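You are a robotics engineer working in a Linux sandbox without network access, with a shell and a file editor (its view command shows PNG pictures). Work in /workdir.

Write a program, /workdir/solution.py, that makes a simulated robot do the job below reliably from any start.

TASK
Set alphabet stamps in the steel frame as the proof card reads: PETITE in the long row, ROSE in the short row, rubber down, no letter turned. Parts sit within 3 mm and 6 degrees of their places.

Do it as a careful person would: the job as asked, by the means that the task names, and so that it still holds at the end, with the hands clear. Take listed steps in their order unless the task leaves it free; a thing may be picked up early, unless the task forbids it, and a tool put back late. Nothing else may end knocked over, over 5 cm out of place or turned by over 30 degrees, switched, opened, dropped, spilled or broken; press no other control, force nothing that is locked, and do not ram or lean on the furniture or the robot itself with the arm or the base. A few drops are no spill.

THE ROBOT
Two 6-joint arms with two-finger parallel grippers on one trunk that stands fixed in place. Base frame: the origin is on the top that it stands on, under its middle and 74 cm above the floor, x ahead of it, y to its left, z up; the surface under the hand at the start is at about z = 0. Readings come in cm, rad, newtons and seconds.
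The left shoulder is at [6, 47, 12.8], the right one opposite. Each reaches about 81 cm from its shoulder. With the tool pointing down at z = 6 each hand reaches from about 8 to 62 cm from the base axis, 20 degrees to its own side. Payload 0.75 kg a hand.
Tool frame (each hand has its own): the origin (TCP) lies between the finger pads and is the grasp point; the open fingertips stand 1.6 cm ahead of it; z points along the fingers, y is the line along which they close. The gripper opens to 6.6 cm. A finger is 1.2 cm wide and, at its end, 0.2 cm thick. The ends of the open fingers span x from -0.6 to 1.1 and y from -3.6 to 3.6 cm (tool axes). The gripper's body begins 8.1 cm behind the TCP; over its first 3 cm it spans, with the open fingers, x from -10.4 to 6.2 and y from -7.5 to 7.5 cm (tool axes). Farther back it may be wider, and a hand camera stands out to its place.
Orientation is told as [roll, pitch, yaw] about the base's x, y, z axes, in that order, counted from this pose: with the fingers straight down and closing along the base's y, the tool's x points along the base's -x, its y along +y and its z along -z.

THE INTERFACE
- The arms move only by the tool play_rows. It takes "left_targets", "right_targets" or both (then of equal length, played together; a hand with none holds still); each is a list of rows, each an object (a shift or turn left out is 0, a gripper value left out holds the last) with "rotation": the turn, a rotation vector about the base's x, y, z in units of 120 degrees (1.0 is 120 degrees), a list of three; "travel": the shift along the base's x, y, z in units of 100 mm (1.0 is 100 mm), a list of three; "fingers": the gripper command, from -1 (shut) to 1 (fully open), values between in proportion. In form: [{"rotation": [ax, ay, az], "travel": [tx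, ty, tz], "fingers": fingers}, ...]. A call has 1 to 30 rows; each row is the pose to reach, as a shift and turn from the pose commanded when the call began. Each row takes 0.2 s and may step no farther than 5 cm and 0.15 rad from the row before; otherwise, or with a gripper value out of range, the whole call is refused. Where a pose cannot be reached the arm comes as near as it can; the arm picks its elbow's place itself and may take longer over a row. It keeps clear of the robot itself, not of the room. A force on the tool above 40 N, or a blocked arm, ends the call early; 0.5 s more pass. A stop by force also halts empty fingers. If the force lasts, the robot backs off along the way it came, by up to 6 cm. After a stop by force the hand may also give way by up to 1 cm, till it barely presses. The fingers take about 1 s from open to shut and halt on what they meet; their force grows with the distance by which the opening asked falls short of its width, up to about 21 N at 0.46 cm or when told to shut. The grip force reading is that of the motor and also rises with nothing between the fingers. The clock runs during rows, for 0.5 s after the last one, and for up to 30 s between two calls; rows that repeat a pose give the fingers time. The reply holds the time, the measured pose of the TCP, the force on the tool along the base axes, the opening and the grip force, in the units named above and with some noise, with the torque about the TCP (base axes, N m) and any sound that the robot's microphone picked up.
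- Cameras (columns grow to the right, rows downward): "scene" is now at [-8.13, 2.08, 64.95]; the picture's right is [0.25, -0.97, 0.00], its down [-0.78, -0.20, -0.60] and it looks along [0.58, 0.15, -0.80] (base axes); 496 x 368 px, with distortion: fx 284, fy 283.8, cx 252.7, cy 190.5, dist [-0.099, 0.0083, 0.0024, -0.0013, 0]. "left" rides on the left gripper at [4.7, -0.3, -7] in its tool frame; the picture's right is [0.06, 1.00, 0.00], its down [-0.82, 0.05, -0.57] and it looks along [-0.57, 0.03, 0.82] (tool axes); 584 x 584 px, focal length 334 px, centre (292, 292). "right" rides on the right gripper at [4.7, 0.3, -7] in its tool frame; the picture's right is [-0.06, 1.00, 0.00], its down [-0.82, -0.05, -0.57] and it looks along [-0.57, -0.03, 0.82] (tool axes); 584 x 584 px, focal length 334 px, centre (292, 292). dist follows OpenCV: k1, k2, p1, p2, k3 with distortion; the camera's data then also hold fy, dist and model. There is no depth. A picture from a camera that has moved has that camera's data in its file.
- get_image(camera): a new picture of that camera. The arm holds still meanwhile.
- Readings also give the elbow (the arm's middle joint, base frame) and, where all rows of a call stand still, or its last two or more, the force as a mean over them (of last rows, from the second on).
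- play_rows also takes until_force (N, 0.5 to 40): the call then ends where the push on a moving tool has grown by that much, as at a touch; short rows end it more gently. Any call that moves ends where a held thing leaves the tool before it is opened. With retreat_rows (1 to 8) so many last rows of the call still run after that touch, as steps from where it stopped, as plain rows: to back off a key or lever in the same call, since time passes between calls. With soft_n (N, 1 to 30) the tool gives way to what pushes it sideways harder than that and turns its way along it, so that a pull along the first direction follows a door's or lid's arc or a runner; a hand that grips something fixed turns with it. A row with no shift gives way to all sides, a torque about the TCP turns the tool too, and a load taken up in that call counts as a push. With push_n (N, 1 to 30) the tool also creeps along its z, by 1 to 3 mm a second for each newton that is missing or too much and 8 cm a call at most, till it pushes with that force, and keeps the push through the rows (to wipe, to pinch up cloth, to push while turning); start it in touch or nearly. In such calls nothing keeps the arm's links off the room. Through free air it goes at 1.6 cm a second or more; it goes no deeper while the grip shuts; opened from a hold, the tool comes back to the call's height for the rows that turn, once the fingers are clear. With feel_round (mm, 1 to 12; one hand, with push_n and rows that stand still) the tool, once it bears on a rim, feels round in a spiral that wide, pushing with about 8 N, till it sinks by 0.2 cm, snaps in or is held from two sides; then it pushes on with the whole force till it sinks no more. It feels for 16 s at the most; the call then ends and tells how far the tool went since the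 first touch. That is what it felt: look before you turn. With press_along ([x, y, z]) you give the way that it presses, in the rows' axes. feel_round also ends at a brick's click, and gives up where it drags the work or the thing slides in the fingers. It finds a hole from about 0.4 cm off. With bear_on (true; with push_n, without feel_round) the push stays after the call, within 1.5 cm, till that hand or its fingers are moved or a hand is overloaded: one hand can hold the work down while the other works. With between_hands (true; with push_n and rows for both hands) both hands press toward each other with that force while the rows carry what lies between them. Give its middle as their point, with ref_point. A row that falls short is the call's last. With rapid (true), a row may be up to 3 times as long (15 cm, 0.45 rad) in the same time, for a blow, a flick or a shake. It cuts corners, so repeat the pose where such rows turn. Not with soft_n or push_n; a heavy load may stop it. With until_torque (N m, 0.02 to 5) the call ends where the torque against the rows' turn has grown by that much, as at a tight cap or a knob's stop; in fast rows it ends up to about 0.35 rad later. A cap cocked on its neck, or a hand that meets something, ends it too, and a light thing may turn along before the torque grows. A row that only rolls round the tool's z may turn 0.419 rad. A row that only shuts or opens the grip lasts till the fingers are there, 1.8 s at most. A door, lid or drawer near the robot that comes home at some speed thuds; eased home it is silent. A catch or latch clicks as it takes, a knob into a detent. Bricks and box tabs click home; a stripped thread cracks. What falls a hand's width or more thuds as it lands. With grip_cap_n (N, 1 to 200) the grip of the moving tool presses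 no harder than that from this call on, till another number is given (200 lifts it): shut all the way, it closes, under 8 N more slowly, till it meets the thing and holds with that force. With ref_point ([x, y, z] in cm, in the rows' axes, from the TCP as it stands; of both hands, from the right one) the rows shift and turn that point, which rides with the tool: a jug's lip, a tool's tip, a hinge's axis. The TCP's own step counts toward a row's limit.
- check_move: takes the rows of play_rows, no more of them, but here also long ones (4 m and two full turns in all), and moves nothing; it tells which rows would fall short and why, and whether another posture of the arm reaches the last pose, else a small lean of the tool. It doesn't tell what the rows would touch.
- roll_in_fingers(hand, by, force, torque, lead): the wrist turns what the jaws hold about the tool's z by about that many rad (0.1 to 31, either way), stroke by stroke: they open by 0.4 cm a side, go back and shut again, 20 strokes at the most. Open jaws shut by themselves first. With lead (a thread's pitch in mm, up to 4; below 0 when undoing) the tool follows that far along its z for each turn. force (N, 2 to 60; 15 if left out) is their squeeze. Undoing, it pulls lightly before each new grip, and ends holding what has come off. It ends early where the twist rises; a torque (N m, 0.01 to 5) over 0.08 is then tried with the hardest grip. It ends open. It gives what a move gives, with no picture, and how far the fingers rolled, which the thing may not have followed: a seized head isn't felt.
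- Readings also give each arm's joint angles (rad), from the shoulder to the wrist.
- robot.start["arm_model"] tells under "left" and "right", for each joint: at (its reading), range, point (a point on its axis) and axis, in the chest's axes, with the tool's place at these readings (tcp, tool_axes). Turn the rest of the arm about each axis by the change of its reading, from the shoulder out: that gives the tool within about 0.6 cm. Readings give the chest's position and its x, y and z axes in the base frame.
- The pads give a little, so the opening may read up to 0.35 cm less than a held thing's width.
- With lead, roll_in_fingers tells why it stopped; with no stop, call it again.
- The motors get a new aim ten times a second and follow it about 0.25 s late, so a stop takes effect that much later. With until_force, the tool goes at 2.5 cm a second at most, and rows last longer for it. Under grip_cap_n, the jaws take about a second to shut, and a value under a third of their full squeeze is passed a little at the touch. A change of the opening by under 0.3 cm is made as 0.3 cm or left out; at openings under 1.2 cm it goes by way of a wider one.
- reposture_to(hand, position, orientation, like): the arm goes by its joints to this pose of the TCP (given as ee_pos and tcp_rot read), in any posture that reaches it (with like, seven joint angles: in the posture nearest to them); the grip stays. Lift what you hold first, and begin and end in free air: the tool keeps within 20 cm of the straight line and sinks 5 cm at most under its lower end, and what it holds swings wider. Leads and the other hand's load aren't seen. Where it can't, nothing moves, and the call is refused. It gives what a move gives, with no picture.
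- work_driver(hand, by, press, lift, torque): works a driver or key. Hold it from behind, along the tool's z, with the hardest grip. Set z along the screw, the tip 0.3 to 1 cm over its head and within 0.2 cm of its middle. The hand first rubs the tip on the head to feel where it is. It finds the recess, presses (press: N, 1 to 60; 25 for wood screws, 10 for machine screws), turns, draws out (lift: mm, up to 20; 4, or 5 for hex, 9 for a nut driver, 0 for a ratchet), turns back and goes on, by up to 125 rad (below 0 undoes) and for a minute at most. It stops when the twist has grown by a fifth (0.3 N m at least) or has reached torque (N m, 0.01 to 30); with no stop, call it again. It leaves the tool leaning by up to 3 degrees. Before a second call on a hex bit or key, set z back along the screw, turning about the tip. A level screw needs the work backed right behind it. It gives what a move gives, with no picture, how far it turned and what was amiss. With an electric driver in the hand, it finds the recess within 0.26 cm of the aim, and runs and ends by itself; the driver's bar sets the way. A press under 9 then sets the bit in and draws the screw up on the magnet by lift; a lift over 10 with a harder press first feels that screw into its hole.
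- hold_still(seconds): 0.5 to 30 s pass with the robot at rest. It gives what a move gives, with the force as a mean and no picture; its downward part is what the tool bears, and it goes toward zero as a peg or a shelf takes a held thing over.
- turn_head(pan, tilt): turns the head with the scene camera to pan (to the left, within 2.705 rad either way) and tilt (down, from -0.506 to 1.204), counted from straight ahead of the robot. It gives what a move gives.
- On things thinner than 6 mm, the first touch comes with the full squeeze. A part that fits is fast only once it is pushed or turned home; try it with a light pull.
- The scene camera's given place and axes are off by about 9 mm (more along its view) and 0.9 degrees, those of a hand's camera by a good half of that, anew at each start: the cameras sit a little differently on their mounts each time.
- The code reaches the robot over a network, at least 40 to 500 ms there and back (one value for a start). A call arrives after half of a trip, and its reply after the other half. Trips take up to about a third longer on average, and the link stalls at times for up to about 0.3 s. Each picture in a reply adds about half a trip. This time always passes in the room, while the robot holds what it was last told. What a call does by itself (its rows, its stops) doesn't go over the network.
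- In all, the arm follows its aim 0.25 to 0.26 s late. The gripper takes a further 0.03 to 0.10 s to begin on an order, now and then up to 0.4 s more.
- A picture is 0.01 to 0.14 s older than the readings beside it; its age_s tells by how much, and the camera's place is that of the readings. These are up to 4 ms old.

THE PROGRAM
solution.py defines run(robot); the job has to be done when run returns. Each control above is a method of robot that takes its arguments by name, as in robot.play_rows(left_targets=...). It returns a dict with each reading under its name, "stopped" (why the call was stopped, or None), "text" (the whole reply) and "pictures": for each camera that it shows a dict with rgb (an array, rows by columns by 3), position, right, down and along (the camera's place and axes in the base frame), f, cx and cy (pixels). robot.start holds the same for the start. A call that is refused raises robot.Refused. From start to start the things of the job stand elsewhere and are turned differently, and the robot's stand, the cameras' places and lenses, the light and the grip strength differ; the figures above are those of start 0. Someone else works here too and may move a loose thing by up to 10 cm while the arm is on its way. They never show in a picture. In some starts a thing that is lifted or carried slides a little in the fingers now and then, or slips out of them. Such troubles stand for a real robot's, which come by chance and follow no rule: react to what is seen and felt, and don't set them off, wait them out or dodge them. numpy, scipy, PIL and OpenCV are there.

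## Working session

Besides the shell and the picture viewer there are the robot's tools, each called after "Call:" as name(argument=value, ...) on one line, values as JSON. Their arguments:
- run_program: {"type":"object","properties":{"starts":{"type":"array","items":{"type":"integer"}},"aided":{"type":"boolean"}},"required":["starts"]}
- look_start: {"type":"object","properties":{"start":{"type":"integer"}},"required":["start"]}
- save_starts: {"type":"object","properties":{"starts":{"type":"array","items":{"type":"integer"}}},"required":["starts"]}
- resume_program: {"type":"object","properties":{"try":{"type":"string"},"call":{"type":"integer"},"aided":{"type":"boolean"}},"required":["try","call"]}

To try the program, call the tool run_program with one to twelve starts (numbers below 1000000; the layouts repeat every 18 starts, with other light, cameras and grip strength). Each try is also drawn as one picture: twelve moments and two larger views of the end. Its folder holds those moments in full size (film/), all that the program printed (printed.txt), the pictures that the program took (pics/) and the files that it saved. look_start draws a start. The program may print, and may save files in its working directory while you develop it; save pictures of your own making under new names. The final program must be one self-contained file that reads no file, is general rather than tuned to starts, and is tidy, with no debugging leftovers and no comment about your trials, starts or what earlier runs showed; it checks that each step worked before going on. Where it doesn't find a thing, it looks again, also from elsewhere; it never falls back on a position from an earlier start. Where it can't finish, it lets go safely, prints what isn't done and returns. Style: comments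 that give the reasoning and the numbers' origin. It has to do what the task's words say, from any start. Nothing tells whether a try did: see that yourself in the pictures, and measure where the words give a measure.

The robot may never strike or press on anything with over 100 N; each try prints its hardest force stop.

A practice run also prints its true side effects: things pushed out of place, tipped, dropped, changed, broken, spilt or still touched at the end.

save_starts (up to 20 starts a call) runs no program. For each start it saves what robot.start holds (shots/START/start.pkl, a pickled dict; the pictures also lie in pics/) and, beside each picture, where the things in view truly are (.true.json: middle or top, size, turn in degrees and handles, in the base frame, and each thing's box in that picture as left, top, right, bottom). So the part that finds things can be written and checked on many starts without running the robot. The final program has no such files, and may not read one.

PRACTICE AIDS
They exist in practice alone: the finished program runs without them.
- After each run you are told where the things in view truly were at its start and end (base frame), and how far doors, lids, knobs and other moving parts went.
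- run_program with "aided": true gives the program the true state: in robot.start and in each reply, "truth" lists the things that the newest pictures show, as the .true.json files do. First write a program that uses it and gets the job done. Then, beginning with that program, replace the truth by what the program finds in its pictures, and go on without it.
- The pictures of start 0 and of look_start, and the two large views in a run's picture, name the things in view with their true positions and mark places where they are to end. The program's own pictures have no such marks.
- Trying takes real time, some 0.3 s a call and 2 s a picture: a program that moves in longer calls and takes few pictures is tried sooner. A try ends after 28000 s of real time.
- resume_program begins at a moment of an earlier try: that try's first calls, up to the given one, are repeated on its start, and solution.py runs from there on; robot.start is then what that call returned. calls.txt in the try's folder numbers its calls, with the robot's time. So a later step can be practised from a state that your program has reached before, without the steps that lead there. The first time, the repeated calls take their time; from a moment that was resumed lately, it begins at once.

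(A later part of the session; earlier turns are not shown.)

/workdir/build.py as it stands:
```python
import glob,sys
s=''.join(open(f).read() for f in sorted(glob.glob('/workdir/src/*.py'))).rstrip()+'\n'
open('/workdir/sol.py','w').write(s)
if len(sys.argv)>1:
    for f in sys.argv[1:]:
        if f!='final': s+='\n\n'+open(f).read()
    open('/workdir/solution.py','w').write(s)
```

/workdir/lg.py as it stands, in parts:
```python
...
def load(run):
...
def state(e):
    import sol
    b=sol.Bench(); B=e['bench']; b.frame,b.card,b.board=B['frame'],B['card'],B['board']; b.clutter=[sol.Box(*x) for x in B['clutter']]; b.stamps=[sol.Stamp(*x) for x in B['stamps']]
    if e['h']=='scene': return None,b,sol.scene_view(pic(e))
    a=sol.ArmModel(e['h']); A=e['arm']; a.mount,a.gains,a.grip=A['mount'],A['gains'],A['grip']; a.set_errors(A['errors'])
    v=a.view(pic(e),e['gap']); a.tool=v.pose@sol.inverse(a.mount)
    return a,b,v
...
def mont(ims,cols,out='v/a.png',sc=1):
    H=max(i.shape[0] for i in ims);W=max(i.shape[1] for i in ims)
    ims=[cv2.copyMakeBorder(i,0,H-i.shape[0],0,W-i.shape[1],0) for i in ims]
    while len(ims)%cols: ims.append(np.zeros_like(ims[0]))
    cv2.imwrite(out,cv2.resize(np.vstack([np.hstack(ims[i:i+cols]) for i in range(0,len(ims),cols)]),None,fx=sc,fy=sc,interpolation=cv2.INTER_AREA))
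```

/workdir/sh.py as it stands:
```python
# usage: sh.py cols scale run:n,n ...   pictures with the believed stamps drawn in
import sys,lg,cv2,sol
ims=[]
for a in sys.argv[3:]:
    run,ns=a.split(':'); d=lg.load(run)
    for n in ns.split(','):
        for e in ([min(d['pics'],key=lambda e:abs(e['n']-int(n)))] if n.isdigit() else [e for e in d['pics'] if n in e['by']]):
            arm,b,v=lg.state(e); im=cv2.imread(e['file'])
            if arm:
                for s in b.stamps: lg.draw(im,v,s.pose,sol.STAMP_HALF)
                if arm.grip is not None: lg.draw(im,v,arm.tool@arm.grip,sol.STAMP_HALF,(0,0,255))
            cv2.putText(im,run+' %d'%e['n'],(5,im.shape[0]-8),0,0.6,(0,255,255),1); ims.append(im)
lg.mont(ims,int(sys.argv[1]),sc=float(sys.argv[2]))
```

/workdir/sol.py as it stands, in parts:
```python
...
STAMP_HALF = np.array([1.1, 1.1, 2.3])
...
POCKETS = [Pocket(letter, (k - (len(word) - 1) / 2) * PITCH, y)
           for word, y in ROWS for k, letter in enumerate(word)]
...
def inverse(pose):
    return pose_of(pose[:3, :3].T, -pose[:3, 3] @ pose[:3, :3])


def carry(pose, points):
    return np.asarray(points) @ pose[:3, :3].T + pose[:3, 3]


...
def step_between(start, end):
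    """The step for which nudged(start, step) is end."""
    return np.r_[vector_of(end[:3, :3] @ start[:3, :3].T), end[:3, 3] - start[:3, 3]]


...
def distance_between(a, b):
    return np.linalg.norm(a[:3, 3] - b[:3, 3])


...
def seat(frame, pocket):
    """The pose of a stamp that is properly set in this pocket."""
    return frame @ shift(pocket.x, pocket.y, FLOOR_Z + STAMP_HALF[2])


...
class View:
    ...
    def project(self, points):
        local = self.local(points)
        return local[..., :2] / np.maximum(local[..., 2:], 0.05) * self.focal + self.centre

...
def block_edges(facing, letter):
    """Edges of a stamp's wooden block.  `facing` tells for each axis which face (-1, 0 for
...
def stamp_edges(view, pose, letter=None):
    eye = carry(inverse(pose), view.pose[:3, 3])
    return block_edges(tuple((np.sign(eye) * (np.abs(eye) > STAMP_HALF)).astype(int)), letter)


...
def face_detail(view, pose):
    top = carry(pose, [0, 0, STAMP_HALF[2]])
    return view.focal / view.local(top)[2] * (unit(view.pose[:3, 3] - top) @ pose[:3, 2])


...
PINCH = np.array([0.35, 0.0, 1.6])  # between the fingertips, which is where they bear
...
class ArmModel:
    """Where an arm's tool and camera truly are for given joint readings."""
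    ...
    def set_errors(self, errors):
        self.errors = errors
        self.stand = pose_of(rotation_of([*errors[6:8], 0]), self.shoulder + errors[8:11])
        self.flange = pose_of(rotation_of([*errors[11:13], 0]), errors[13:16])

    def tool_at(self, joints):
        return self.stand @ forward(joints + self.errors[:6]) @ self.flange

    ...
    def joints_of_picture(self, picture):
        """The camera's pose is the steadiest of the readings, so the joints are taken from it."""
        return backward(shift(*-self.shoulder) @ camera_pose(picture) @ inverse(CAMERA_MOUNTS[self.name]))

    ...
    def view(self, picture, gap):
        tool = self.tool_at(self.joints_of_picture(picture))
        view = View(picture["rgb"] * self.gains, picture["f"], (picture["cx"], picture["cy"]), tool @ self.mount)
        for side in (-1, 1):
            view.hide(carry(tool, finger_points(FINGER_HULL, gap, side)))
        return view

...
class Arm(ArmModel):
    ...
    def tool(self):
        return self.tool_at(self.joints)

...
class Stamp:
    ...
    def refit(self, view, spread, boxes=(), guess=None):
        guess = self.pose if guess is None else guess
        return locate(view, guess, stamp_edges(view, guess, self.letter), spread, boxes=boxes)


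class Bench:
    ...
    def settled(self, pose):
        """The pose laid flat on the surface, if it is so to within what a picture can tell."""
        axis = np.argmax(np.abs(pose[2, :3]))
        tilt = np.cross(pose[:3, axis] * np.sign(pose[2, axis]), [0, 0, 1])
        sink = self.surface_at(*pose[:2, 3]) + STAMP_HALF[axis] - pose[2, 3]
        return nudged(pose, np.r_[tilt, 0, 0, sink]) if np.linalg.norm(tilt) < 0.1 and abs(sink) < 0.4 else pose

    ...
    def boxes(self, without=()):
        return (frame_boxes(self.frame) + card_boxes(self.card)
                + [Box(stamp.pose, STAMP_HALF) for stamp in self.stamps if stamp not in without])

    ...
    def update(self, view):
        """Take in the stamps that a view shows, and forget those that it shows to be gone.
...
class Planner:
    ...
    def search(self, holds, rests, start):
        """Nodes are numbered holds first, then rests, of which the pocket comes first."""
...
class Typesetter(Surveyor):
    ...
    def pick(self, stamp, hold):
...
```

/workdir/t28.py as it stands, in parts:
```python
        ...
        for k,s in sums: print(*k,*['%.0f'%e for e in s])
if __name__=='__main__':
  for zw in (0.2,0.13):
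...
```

```bash
cd /workdir && export OMP_NUM_THREADS=1 OPENBLAS_NUM_THREADS=1 && python3 build.py && cat > t30.py <<'EOF'
# list the drop cases of run 020 and save them: (run, letter, truth, [pic entries])
import lg,glob,pickle,numpy as np,sol,cv2
cases=[]
for run in sorted(r.split('/')[-1] for r in glob.glob('runs/020_*')):
    d=lg.load(run)
    for l in open(f'runs/{run}/log.txt'):
        if 'INJECT drop' in l:
            n=int(l.split()[0]); L=l.split()[3]
            before=[t for e in d['pics'] if e['n']<n for t in e['truth'] if t['name']==f'letter {L.lower()} stamp']
            es=[e for e in d['pics'] if e['n']>n][:3]
            ts=[t for e in es[::-1] for t in e['truth'] if t['name']==f'letter {L.lower()} stamp' and all(np.linalg.norm(np.subtract(t['centre'],o['centre']))>.6 for o in before)]
            if not ts: print(run,n,L,'not seen'); continue
            t=ts[0]; F=es[0]['bench']['frame']
            print(len(cases),run,n,L,sol.carry(sol.inverse(F),t['centre']).round(1),'tilt',t['tilt'],t['foot_top_z'])
            cases.append((run,L,t,es))
pickle.dump(cases,open('drops.pkl','wb'))
ims=[]
for k,(run,L,t,es) in enumerate(cases):
    e=es[1]; a,b,v=lg.state(e); im=cv2.imread(e['file']); c=v.project(np.array(t['centre']))
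    im=cv2.resize(cv2.getRectSubPix(im,(110,110),tuple(np.clip(c,0,583).tolist())),None,fx=1.6,fy=1.6); cv2.putText(im,str(k),(3,14),0,.5,(0,255,255)); ims.append(im)
lg.mont(ims,8)
EOF
python3 t30.py
```

```text
0 020_start1 96 T [-2.9  0.1  3.4] tilt 58 [1.8, 6.3]
1 020_start1 122 P [0.5 0.2 3.4] tilt 67 [2.1, 5.9]
2 020_start1 153 E [ -2.1 -10.5   0.8] tilt 97 [0.0, 2.9]
3 020_start1 180 T [11.6 -1.5  1.4] tilt 90 [0.6, 3.5]
4 020_start13 235 C [ -6.4 -10.3   1.1] tilt 90 [0.6, 2.8]
5 020_start13 262 L [-3.6 13.   1. ] tilt 90 [0.6, 2.8]
6 020_start13 291 E [1.2 0.2 3.5] tilt 90 [3.0, 5.2]
7 020_start13 315 F [0.1 4.3 3.5] tilt 90 [3.0, 5.2]
8 020_start17 261 E [12.6 10.8  1.2] tilt 90 [0.6, 2.8]
9 020_start17 288 R [-8.7 -2.7  3.1] tilt 0 [1.4, 6.0]
10 020_start17 312 S [-5.2 -1.4  4.7] tilt 0 [3.0, 7.6]
11 020_start17 339 Q [5.5 1.  3.4] tilt 20 [1.4, 6.4]
12 020_start2 390 L [15.5 -3.9  1.1] tilt 90 [0.6, 2.8]
13 020_start2 418 Q [1.  0.6 4.3] tilt 18 [2.3, 7.5]
14 020_start2 444 S [ -5.  -10.2   0.9] tilt 95 [0.0, 3.0]
15 020_start2 470 B [ -0.5 -13.5   0.5] tilt 90 [0.0, 2.2]
16 020_start22 163 F [11.5  0.1  1.6] tilt 102 [0.6, 3.8]
17 020_start22 188 L [-4.   3.5  7.7] tilt 0 [6.0, 10.6]
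18 020_start22 212 E [7.  0.2 3.1] tilt 0 [1.4, 6.0]
19 020_start22 240 Q [ 0.2 -7.3  1.7] tilt 72 [0.5, 4.0]
20 020_start26 328 B [  5.7 -12.2   0.5] tilt 90 [0.0, 2.2]
21 020_start26 354 F [13.4 -0.1  2.2] tilt 180 [0.6, 5.2]
22 020_start26 390 E [-15.    1.2   1.1] tilt 90 [0.6, 2.8]
23 020_start27 263 Q [ -0.6 -12.4   0.8] tilt 96 [0.0, 2.7]
24 020_start27 290 F [14.  -0.2  1.2] tilt 90 [0.6, 2.8]
25 020_start27 318 E [0.6 7.6 2.4] tilt 180 [0.6, 5.2]
26 020_start27 348 L [ 8.5 -6.5  2. ] tilt 90 [1.4, 3.6]
27 020_start35 126 B [-4.   3.   4.6] tilt 34 [2.4, 7.9]
28 020_start35 151 T [ 8.4 -3.4  1.9] tilt 90 [1.4, 3.6]
29 020_start35 177 F [ 1.5 -8.4  1.1] tilt 90 [0.6, 2.8]
020_start35 203 E not seen
30 020_start38 130 L [-4.2  9.4  1.1] tilt 90 [0.6, 2.8]
020_start38 155 E not seen
31 020_start38 182 S [0.9 0.3 2.7] tilt 90 [1.7, 4.8]
32 020_start38 206 T [-4.2  2.6  3.8] tilt 61 [2.0, 6.9]
33 020_start4 265 S [-2.9 -1.3  3.5] tilt 90 [3.0, 5.2]
34 020_start4 289 L [ 1.9 -1.3  4.7] tilt 0 [3.0, 7.6]
35 020_start4 317 O [1.2 3.  6.5] tilt 90 [6.0, 8.2]
36 020_start4 341 F [-8.7 -2.1  1.9] tilt 90 [1.4, 3.6]
37 020_start8 285 R [-8.7 -1.6  1.9] tilt 90 [1.4, 3.6]
38 020_start8 309 F [4.8 9.2 1.1] tilt 90 [0.6, 2.8]
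39 020_start8 336 O [ 1.2 -0.3  3.4] tilt 116 [2.0, 6.0]
40 020_start8 362 E [ 8.  -1.2  1.9] tilt 90 [1.4, 3.6]
41 020_start9 97 F [ 12.8 -15.7   0.5] tilt 90 [0.0, 2.2]
42 020_start9 122 B [4.5 3.3 3.5] tilt 90 [3.0, 5.2]
43 020_start9 149 E [ 1.5 -4.4  4.7] tilt 0 [3.0, 7.6]
44 020_start9 178 E [  0.9 -29.3   0.5] tilt 90 [0.0, 2.2]
```

View /workdir/v/a.png

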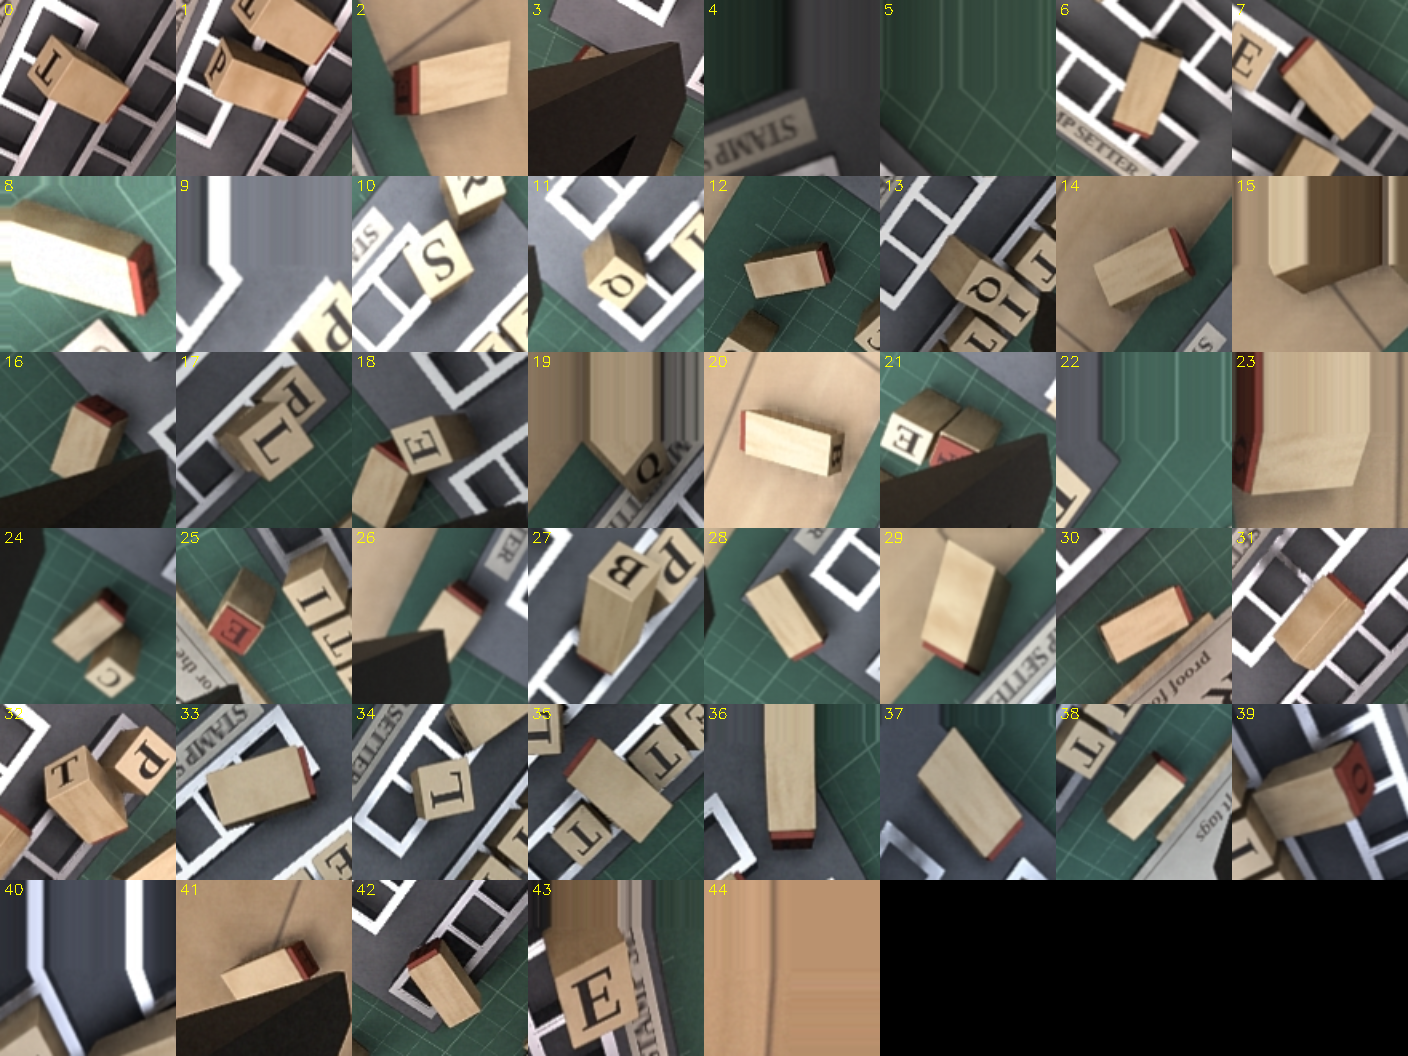

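```bash
cd /workdir && export OMP_NUM_THREADS=1 OPENBLAS_NUM_THREADS=1; ls runs/*/log.txt | wc -l; grep -l "left the tool" runs/*/log.txt; grep -B4 -A8 "STOPPED.*left the tool" runs/*/log.txt | cut -c1-190 | head -40; cat > t31.py <<'EOF'
import lg,pickle,numpy as np,sol,sys,time
from sol import *
cases=pickle.load(open('drops.pkl','rb'))
def setup(k):
    run,L,t,es=cases[k]; sts=[lg.state(e) for e in es]; b=sts[0][1]
    for s in b.stamps:
        for p in POCKETS:
            if distance_between(seat(b.frame,p),s.pose)<.1: s.pocket=p
    return t,b,[s[2] for s in sts],sts[0][0]
def rep(t,b):
    s=min(b.stamps,key=lambda s:np.linalg.norm(s.pose[:3,3]-t['centre'])); d=np.linalg.norm(s.pose[:3,3]-t['centre'])
    return 'MISS' if d>2 else '%s d %.2f tilt %d/%d'%(s.letter,d,np.degrees(np.arccos(np.clip(s.pose[2,2],-1,1))),t['tilt'])
if __name__=='__main__':
    out=[]
    for k in range(len(cases)):
        t,b,vs,a=setup(k)
        for v in vs: b.update(v)
        out.append('%d %s: %s'%(k,cases[k][1],rep(t,b)))
    print(' | '.join(out))
EOF
python3 t31.py
```

```text
63
runs/015_start16/log.txt
runs/018_start41004/log.txt
runs/015_start16/log.txt-231 PICK T(17.1,23.0,1.1|92|90) left gap 3.4 pitch 50 lean 41
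runs/015_start16/log.txt-243   grip [0.35 0.09 0.  ] [-0.2   0.01  1.66] 2.08
runs/015_start16/log.txt-247   grip [-0.51  0.58 -0.04] [-0.22 -0.06  0.86] 2.08
runs/015_start16/log.txt-247 SETDOWN [14.   6.   2.3] lean 54
runs/015_start16/log.txt:248 STOPPED stopped in row 7 (left hand): the held thing left the tool; the commanded pose is now the measured one
runs/015_start16/log.txt-248 TROUBLE Trouble stopped in row 7 (left hand): the held thing left the tool; the commanded pose is now the measured one ['deliver', 'set_down', 'follow']
runs/015_start16/log.txt-251 TROUBLE Trouble the T has gone missing ['deliver', 'study_grip', 'lose']
runs/015_start16/log.txt-251 SEARCH_NEAR [14.89  7.08 10.78]
runs/015_start16/log.txt-254   UPDATE gone [] new ['None(10.0,4.5,1.1|-32|88)']
runs/015_start16/log.txt-267 INSPECT None(10.1,4.4,1.1|-32|89)
runs/015_start16/log.txt-270   read T(10.1,4.5,1.2|115|90) 16.9
runs/015_start16/log.txt-271   CHECK left hand would fall short: row 5, 6 (row 5: joint 5 at its end (1 is at the shoulder); short by 1.0 cm and 0.0 rad; another posture of the arm reaches t
runs/015_start16/log.txt-276 PICK T(10.1,4.5,1.2|115|90) right gap 3.4 pitch 90 lean 2
--
runs/018_start41004/log.txt-434 PICK E(36.8,-17.9,1.3|-179|90) right gap 3.4 pitch 50 lean 40
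runs/018_start41004/log.txt-445   grip [ 0.14 -3.17  0.22] [ 0.65 -0.05 -1.07] 2.08
runs/018_start41004/log.txt-450   grip [0.18 3.45 0.28] [-0.34  0.    1.8 ] 2.08
runs/018_start41004/log.txt-450 SETDOWN [16.   0.   2.3] lean 50
runs/018_start41004/log.txt:451 STOPPED stopped in row 14 (right hand): the held thing left the tool; the commanded pose is now the measured one
runs/018_start41004/log.txt-451 TROUBLE Trouble stopped in row 14 (right hand): the held thing left the tool; the commanded pose is now the measured one ['deliver', 'set_down', 'follow']
runs/018_start41004/log.txt-454 TROUBLE Trouble the E has gone missing ['deliver', 'study_grip', 'lose']
runs/018_start41004/log.txt-454 SEARCH_NEAR [15.24 -1.1   7.55]
runs/018_start41004/log.txt-457   UPDATE gone [] new ['None(18.9,4.4,1.1|176|87)']
runs/018_start41004/log.txt-468 INSPECT None(18.9,4.4,1.1|176|89)
runs/018_start41004/log.txt-471   read None(19.3,3.9,1.1|177|89) 16.9
runs/018_start41004/log.txt-471 INSPECT None(19.3,3.9,1.1|177|89)
runs/018_start41004/log.txt-474   read None(19.3,4.0,1.1|176|90) 17.4
0 T: MISS | 1 P: None d 1.42 tilt 90/67 | 2 E: None d 0.44 tilt 97/97 | 3 T: None d 0.52 tilt 90/90 | 4 C: None d 0.12 tilt 89/90 | 5 L: None d 0.31 tilt 89/90 | 6 E: None d 1.68 tilt 95/90 | 7 F: None d 1.69 tilt 83/90 | 8 E: None d 0.13 tilt 89/90 | 9 R: R d 0.18 tilt 0/0 | 10 S: S d 0.11 tilt 2/0 | 11 Q: Q d 0.92 tilt 0/20 | 12 L: None d 0.31 tilt 89/90 | 13 Q: Q d 1.17 tilt 1/18 | 14 S: None d 0.39 tilt 96/95 | 15 B: None d 0.31 tilt 90/90 | 16 F: None d 0.39 tilt 96/102 | 17 L: MISS | 18 E: E d 0.17 tilt 0/0 | 19 Q: None d 1.21 tilt 86/72 | 20 B: None d 0.14 tilt 90/90 | 21 F: None d 0.22 tilt 178/180 | 22 E: None d 0.35 tilt 89/90 | 23 Q: None d 0.94 tilt 88/96 | 24 F: None d 0.57 tilt 89/90 | 25 E: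 None d 1.09 tilt 179/180 | 26 L: None d 0.58 tilt 90/90 | 27 B: MISS | 28 T: None d 0.16 tilt 90/90 | 29 F: None d 0.14 tilt 88/90 | 30 L: None d 0.37 tilt 90/90 | 31 S: None d 0.93 tilt 90/90 | 32 T: MISS | 33 S: MISS | 34 L: L d 0.18 tilt 0/0 | 35 O: MISS | 36 F: None d 0.17 tilt 89/90 | 37 R: None d 0.32 tilt 89/90 | 38 F: None d 0.22 tilt 90/90 | 39 O: MISS | 40 E: None d 0.14 tilt 92/90 | 41 F: None d 0.46 tilt 90/90 | 42 B: MISS | 43 E: E d 0.92 tilt 0/0 | 44 E: MISS
```

```bash
cd /workdir && export OMP_NUM_THREADS=1 OPENBLAS_NUM_THREADS=1 && grep -h "PICK" runs/01[2-8]_*/log.txt | sed 's/.*pitch/pitch/' | awk '{print $2}' | sort -n | uniq -c | tr '\n' ';'; echo; grep -h "SETDOWN" runs/01[2-8]_*/log.txt | awk '{print int($NF/10)*10}' | sort -n | uniq -c | tr '\n' ';'; echo; sed -n '449,453p' runs/018_start41004/calls.txt | cut -c1-260;  sed -n '246,250p' runs/015_start16/calls.txt | cut -c1-260; python3 sh.py 4 0.6 018_start41004:445,450 015_start16:243,247; python3 - <<'EOF'
import glob,re
for f in sorted(glob.glob('/workdir/runs/01[2-8]_*/log.txt')):
    out=[];p=None
    for l in open(f):
        if 'PICK' in l: p=l.split('pitch')[1].split()[0]
        m=re.search(r'grip \[(.*?)\] \[(.*?)\]',l)
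        if m:
            r=[float(x) for x in m[1].split()]; t=[float(x) for x in m[2].split()]
            if max(map(abs,t))>3: out.append('%s:p%s r%.0f x%.0f z%.0f'%(l.split()[0],p,r[1],t[0],t[2]))
    if out: print(f.split('/')[-2],'; '.join(out[:6]))
EOF
```

```text
    305 0;     63 15;     40 28;      2 40;     95 50;      1 56;     10 90;      4 109;     82 110;
     38 0;      5 10;      8 20;      5 30;     13 40;     11 50;
449 483.2 s play_rows
450 483.3 s get_image
451 486.9 s play_rows
452 488.2 s play_rows
453 489.0 s reposture_to
246 321.9 s play_rows
247 322.2 s get_image
248 324.5 s play_rows
249 325.9 s play_rows
250 326.9 s reposture_to
012_start0 453:p0 r-4 x-2 z3
012_start2 99:p0 r3 x-1 z12; 427:p0 r1 x-0 z3
012_start7 184:p15 r2 x-1 z1
015_start13 254:p15 r-11 x-6 z2
015_start16 318:p50 r-2 x-2 z3
016_start12 371:p109 r-10 x0 z-3; 375:p109 r6 x-2 z3
016_start16 519:p0 r-2 x-0 z3
016_start19 254:p0 r-0 x0 z12; 360:p0 r2 x-1 z3; 459:p0 r-0 x0 z4
017_start25 415:p0 r-1 x-0 z4
017_start33 205:p15 r-1 x-2 z5; 350:p50 r5 x-0 z3
018_start123456 217:p0 r-1 x0 z3; 360:p109 r-6 x-3 z-0
018_start5005 444:p0 r1 x3 z0
018_start70007 278:p28 r-0 x0 z4; 343:p0 r-7 x-3 z4; 488:p0 r-1 x1 z-3; 546:p0 r-3 x0 z5
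018_start808008 101:p0 r0 x-0 z4; 360:p0 r0 x0 z3
018_start9009 308:p0 r-1 x-0 z3
```

View /workdir/v/a.png

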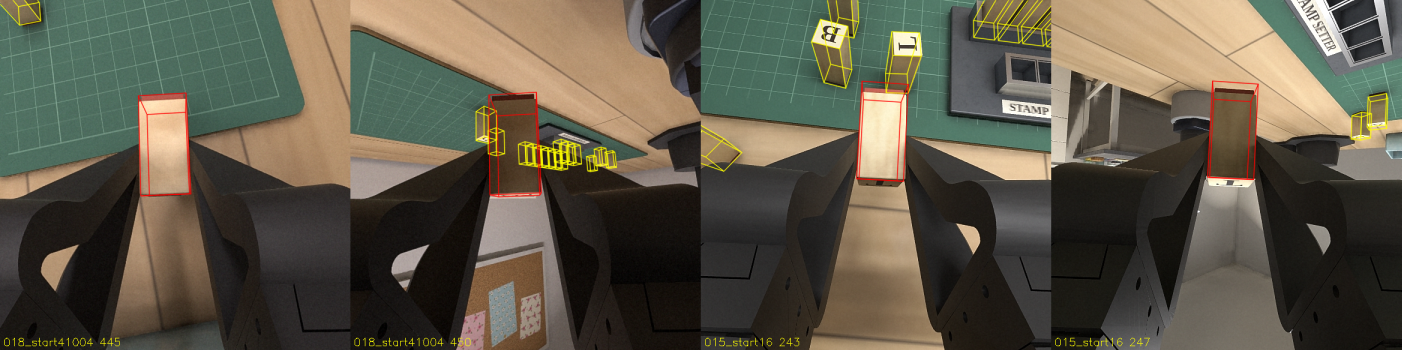

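```bash
cd /workdir && export OMP_NUM_THREADS=1 OPENBLAS_NUM_THREADS=1 && cat > t32.py <<'EOF'
import lg,glob,numpy as np,sol
from sol import *
np.set_printoptions(precision=1,suppress=True)
for f in sorted(glob.glob('runs/01[5-8]_*/log.txt')):
    run=f.split('/')[1]; ls=[l for l in open(f) if 'SETDOWN' in l and int(l.split()[-1])>=44]
    if not ls: continue
    d=lg.load(run)
    for l in ls:
        n=int(l.split()[0]); es=[e for e in d['pics'] if n-6<=e['n']<=n+2 and e['arm'] and e['arm']['grip'] is not None]
        o=[]
        for e in es:
            a=ArmModel(e['h']); a.set_errors(e['arm']['errors']); tool=a.tool_at(a.joints_of_picture(e['cam'])); g=e['arm']['grip']
            tf=[t for x in d['pics'] for t in x['truth'] if 'frame' in t['name']][0]; off=np.r_[e['bench']['frame'][:2,3]-tf['centre'][:2],0]
            ts=[t for t in e['truth'] if 'letter' in t['name']]
            if not ts: continue
            t=min(ts,key=lambda t:np.linalg.norm(t['centre']-(tool@g)[:3,3]))
            o.append('bel %s true %s tilt %d/%d'%(((g[:3,3]-PINCH)*10)[[0,2]],((carry(inverse(tool),t['centre']+off)-PINCH)*10)[[0,2]],np.degrees(np.arccos((tool@g)[2,2].clip(-1,1))),t['tilt']))
        print(run[4:],n,'lean',l.split()[-1],'s%+d'%np.sign(g[0,2]),' | '.join(o))
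EOF
python3 t32.py
```

```text
start16 247 lean 54 s-1 bel [2.2 1.3] true [2.2 0.1] tilt 101/90 | bel [2. 3.] true [ 2.1 -0.9] tilt 0/12
start16 318 lean 52 s+1 bel [ 0.1 -1.9] true [-0.1 -1.9] tilt 89/90 | bel [-0.9 -1.2] true [-3.8  1.2] tilt 0/3 | bel [-3.   2.2] true [-3.3  1.3] tilt 0/0
start7 273 lean 50 s-1 bel [0.9 0.3] true [3.5 1.7] tilt 90/90 | bel [0.9 0.3] true [0.3 0.2] tilt 0/1 | bel [1.  0.1] true [0.4 0.2] tilt 0/1
start12 408 lean 53 s-1 bel [1.2 0.7] true [ 1.8 -2.9] tilt 95/90 | bel [1.9 1. ] true [ 3.8 -2. ] tilt 0/6 | bel [ 4.2 -1.5] true [ 3.9 -1.9] tilt 0/6
start16 265 lean 50 s-1 bel [0.1 3.8] true [0.5 0.1] tilt 102/90 | bel [0.7 4.4] true [ 0.6 -0.1] tilt 0/13 | bel [0.8 3.3] true [ 0.6 -0.6] tilt 0/9
start23 432 lean 49 s-1 bel [ 0.5 -2. ] true [0.3 3.2] tilt 28/32 | bel [-0. -0.] true [ 1.7 -0.1] tilt 0/2 | bel [0.1 0. ] true [1.4 0.9] tilt 0/1
start24 230 lean 49 s-1 bel [0.7 0.7] true [-0.8 -0.7] tilt 91/90 | bel [0.6 0.6] true [ 4.6 -2.8] tilt 0/1 | bel [0.6 1. ] true [ 3.9 -3.2] tilt 0/0
start25 285 lean 48 s-1 bel [1.7 1.1] true [-0.9 -5.8] tilt 97/90 | bel [1. 1.] true [ 1.4 -2. ] tilt 0/7 | bel [ 1.4 -1. ] true [ 1.5 -2. ] tilt 0/2
start28 463 lean 52 s-1 bel [0.8 2. ] true [2.4 1.2] tilt 93/90 | bel [1.6 1.6] true [2.8 0.6] tilt 0/1 | bel [1.5 3. ] true [3.3 0.6] tilt 0/4
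start29 366 lean 47 s-1 bel [ 2.7 -0.2] true [2.2 0.2] tilt 90/90 | bel [ 1.4 -0.5] true [1.8 0.1] tilt 0/0 | bel [ 1.6 -1.3] true [ 1.3 -0.4] tilt 0/3
start32 386 lean 46 s-1 bel [1.4 0.1] true [ 1.5 -0.1] tilt 90/90 | bel [ 0.5 -0.5] true [ 1.4 -0.8] tilt 0/1 | bel [ 0.8 -1.8] true [ 0.7 -0.6] tilt 0/3
start33 350 lean 56 s-1 bel [3.1 0.3] true [ 1.4 -0.9] tilt 90/90 | bel [2.1 0.2] true [1.8 1.3] tilt 0/4 | bel [2.  3.4] true [1.6 1. ] tilt 0/9
start36 450 lean 50 s-1 bel [1.5 1.3] true [4.1 1.5] tilt 90/90 | bel [2.3 0.3] true [2.9 2. ] tilt 0/1 | bel [2.2 1.2] true [2.  1.6] tilt 0/1
start1001 361 lean 51 s-1 bel [0.7 0.2] true [2.1 0.7] tilt 91/90 | bel [1.2 0.4] true [2.7 0.5] tilt 0/1 | bel [1.1 1.6] true [2.1 0.3] tilt 0/2
start300003 367 lean 46 s-1 bel [-0.2  0.9] true [-0.5  0.7] tilt 91/90 | bel [-1.1  0.9] true [0.5 0.5] tilt 0/1 | bel [-0.7 -0.2] true [ 0.2 -0.1] tilt 0/3
start41004 450 lean 50 s-1 bel [0.2 0.1] true [1.6 1.3] tilt 93/90 | bel [ 0.8 -1. ] true [ 1.4 -0.4] tilt 0/0
start41004 523 lean 47 s-1 bel [ 2.5 -0.7] true [ 3.2 -1.3] tilt 92/90 | bel [ 3.2 -2.1] true [ 4.4 -2.9] tilt 0/1 | bel [ 3.3 -2.2] true [ 4.1 -2.6] tilt 0/1
start600006 593 lean 50 s-1 bel [1.5 0.9] true [ 3.  -1.7] tilt 0/4 | bel [ 2.  -1.4] true [ 3.1 -1.6] tilt 6/4 | bel [ 1.9 -0.7] true [ 2.  -1.7] tilt 0/1 | bel [ 1.8 -0.3] true [ 1.9 -1.9] tilt 0/1
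start70007 466 lean 48 s-1 bel [0.7 0.9] true [5.8 2. ] tilt 92/90 | bel [ 1.4 -0.6] true [ 2.5 -0.7] tilt 0/3 | bel [ 1.7 -2.2] true [ 1.6 -1.4] tilt 0/1
start808008 235 lean 47 s+1 bel [-2.5  2. ] true [-0.5  1.9] tilt 83/90 | bel [-0.4  1.6] true [-2.9  2.5] tilt 0/0 | bel [-0.4  4.1] true [-2.5  2.2] tilt 0/1
```

```bash
cd /workdir && export OMP_NUM_THREADS=1 OPENBLAS_NUM_THREADS=1 && cat > t33.py <<'EOF'
import lg,cv2,numpy as np,sol,sys
from sol import *
ims=[]
for run,a,b in (('015_start16',231,243),('016_start16',249,261)):
    d=lg.load(run)
    for e in [e for e in d['pics'] if a<e['n']<=b][-4:]:
        arm,B,v=lg.state(e); im=cv2.imread(e['file'])
        p=arm.tool@arm.grip if arm.grip is not None else min(B.stamps,key=lambda s:np.linalg.norm(np.cross(s.pose[:3,3]-arm.tool[:3,3],arm.tool[:3,2]))).pose
        im=cv2.resize(im,None,fx=2,fy=2); c=v.project(p[:3,3])*2
        for q in v.project(carry(p,stamp_edges(v,p).points)): cv2.circle(im,tuple(((q+.5)*2).astype(int).tolist()),1,(0,255,0),-1)
        im=cv2.getRectSubPix(im,(260,400),tuple(c.tolist())); cv2.putText(im,'%d %.0f'%(e['n'],np.degrees(np.arccos(p[2,2]))),(3,14),0,.5,(0,255,255)); ims.append(im)
lg.mont(ims,4)
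EOF
python3 t33.py
```

```text
(no output)
```

View /workdir/v/a.png

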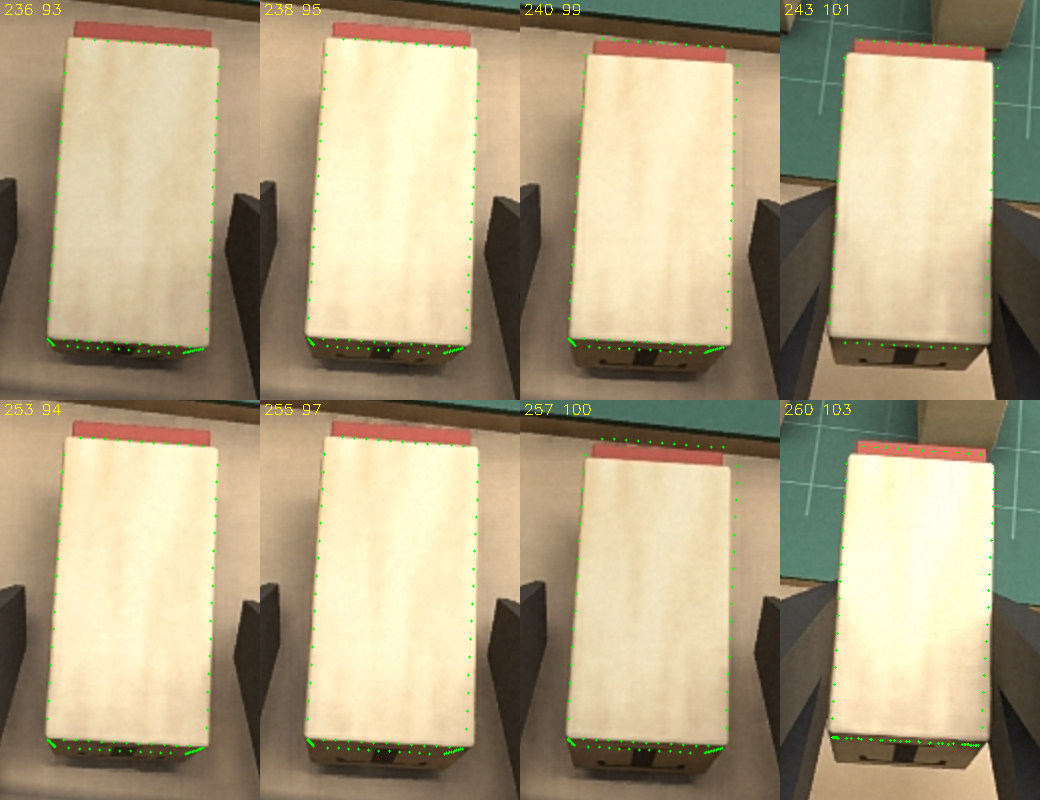

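```bash
cd /workdir && export OMP_NUM_THREADS=1 OPENBLAS_NUM_THREADS=1 && cat ed.py && cat > t34.py <<'EOF'
# tilt error of the close fit in pick(), for variants of stamp_edges
import lg,glob,numpy as np,sol
from sol import *
def variant(graze,det):
    def se(view,pose,letter=None):
        eye=carry(inverse(pose),view.pose[:3,3])
        return block_edges(tuple((np.sign(eye)*(np.abs(eye)>STAMP_HALF+graze*np.linalg.norm(eye))).astype(int)),letter if face_detail(view,pose)>det else None)
    return se
V=[(0,-99),(0,7),(0,12),(.05,7),(.05,12),(.1,12)]
R={v:[] for v in V}
for f in sorted(glob.glob('runs/01[5-8]_*/log.txt')):
    d=lg.load(f.split('/')[1])
    for e in d['pics']:
        if e['by'][2]!='pick': continue
        a=ArmModel(e['h']); a.set_errors(e['arm']['errors']); tool=a.tool_at(a.joints_of_picture(e['cam']))
        s=min(e['bench']['stamps'],key=lambda s:distance_between(s[1],tool))
        if s[1][2,2]>.9 and e['n']%4: continue
        a,b,v=lg.state(e); s=min(b.stamps,key=lambda s:distance_between(s.pose,tool)); g=b.settled(s.pose)
        if g is s.pose: continue
        for k in V:
            sol.stamp_edges=variant(*k); fit=s.refit(v,[0.01,0.01,0.04,0.25,0.25,0.3],b.boxes([s]),g); st=step_between(g,fit.pose)
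            R[k].append((s.upright,np.degrees(np.linalg.norm(st[:2])),abs(st[5]),fit.share))
for k,r in R.items():
    r=np.array(r)
    for u in (0,1):
        q=r[r[:,0]==u]; print(k,'up' if u else 'ly',len(q),'tilt',np.percentile(q[:,1],[50,90,98,100]).round(1),'z',np.percentile(q[:,2],[50,90,100]).round(2),'share',np.percentile(q[:,3],[0,5,50]).round(2))
EOF
python3 t34.py
```

```text
def sub(f,a,b):
    f='/workdir/src/'+[x for x in __import__('os').listdir('/workdir/src') if x.startswith(f)][0] if f[:2].isdigit() else f
    s=open(f).read(); assert s.count(a)==1,(f,a,s.count(a)); open(f,'w').write(s.replace(a,b))
def between(f,a,b,new):
    """replace from the start of a up to (not including) b; b None = end of file"""
    f='/workdir/src/'+[x for x in __import__('os').listdir('/workdir/src') if x.startswith(f)][0] if f[:2].isdigit() else f
    s=open(f).read(); assert s.count(a)==1,(f,a,s.count(a)); i=s.index(a); j=len(s) if b is None else s.index(b,i+1); open(f,'w').write(s[:i]+new+s[j:])
(0, -99) ly 46 tilt [0.8 3.  4.7 5.1] z [0.06 0.13 0.26] share [0.57 0.8  0.87]
(0, -99) up 130 tilt [0.3 0.5 0.7 0.9] z [0.05 0.1  0.16] share [0.75 0.85 0.98]
(0, 7) ly 46 tilt [0.8 3.  3.6 5. ] z [0.06 0.12 0.25] share [0.57 0.81 0.99]
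(0, 7) up 130 tilt [0.3 0.5 0.7 0.9] z [0.05 0.1  0.16] share [0.75 0.85 0.98]
(0, 12) ly 46 tilt [0.9 3.  3.6 5. ] z [0.06 0.13 0.25] share [0.57 0.78 0.99]
(0, 12) up 130 tilt [0.3 0.5 0.7 0.9] z [0.05 0.1  0.16] share [0.75 0.85 0.98]
(0.05, 7) ly 46 tilt [1.  3.  3.6 5. ] z [0.05 0.12 0.25] share [0.57 0.81 1.  ]
(0.05, 7) up 130 tilt [0.3 0.5 0.7 0.9] z [0.05 0.1  0.16] share [0.75 0.85 0.98]
(0.05, 12) ly 46 tilt [1.  3.  3.6 5. ] z [0.05 0.13 0.25] share [0.57 0.78 1.  ]
(0.05, 12) up 130 tilt [0.3 0.5 0.7 0.9] z [0.05 0.1  0.16] share [0.75 0.85 0.98]
(0.1, 12) ly 46 tilt [1.  1.2 1.8 2. ] z [0.05 0.11 0.16] share [0.57 0.78 1.  ]
(0.1, 12) up 130 tilt [0.3 0.5 0.7 0.9] z [0.05 0.1  0.16] share [0.75 0.85 0.98]
```

```bash
cd /workdir && export OMP_NUM_THREADS=1 OPENBLAS_NUM_THREADS=1 && sed -i 's/^V=.*/V=[(.1,-99),(.1,6),(.15,-99),(.2,-99)]/' t34.py && python3 t34.py
```

```text
(0.1, -99) ly 46 tilt [0.9 1.2 1.5 2. ] z [0.05 0.11 0.13] share [0.57 0.81 1.  ]
(0.1, -99) up 130 tilt [0.3 0.5 0.7 0.9] z [0.05 0.1  0.16] share [0.75 0.85 0.98]
(0.1, 6) ly 46 tilt [0.9 1.2 1.5 2. ] z [0.05 0.11 0.13] share [0.57 0.81 1.  ]
(0.1, 6) up 130 tilt [0.3 0.5 0.7 0.9] z [0.05 0.1  0.16] share [0.75 0.85 0.98]
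(0.15, -99) ly 46 tilt [0.9 1.2 1.5 2. ] z [0.05 0.11 0.13] share [0.57 0.81 1.  ]
(0.15, -99) up 130 tilt [0.3 0.5 0.7 0.9] z [0.05 0.1  0.16] share [0.75 0.85 0.98]
(0.2, -99) ly 46 tilt [0.9 1.2 1.5 2. ] z [0.05 0.11 0.13] share [0.57 0.81 1.  ]
(0.2, -99) up 130 tilt [0.3 0.5 0.7 0.9] z [0.05 0.1  0.16] share [0.75 0.85 0.98]
```

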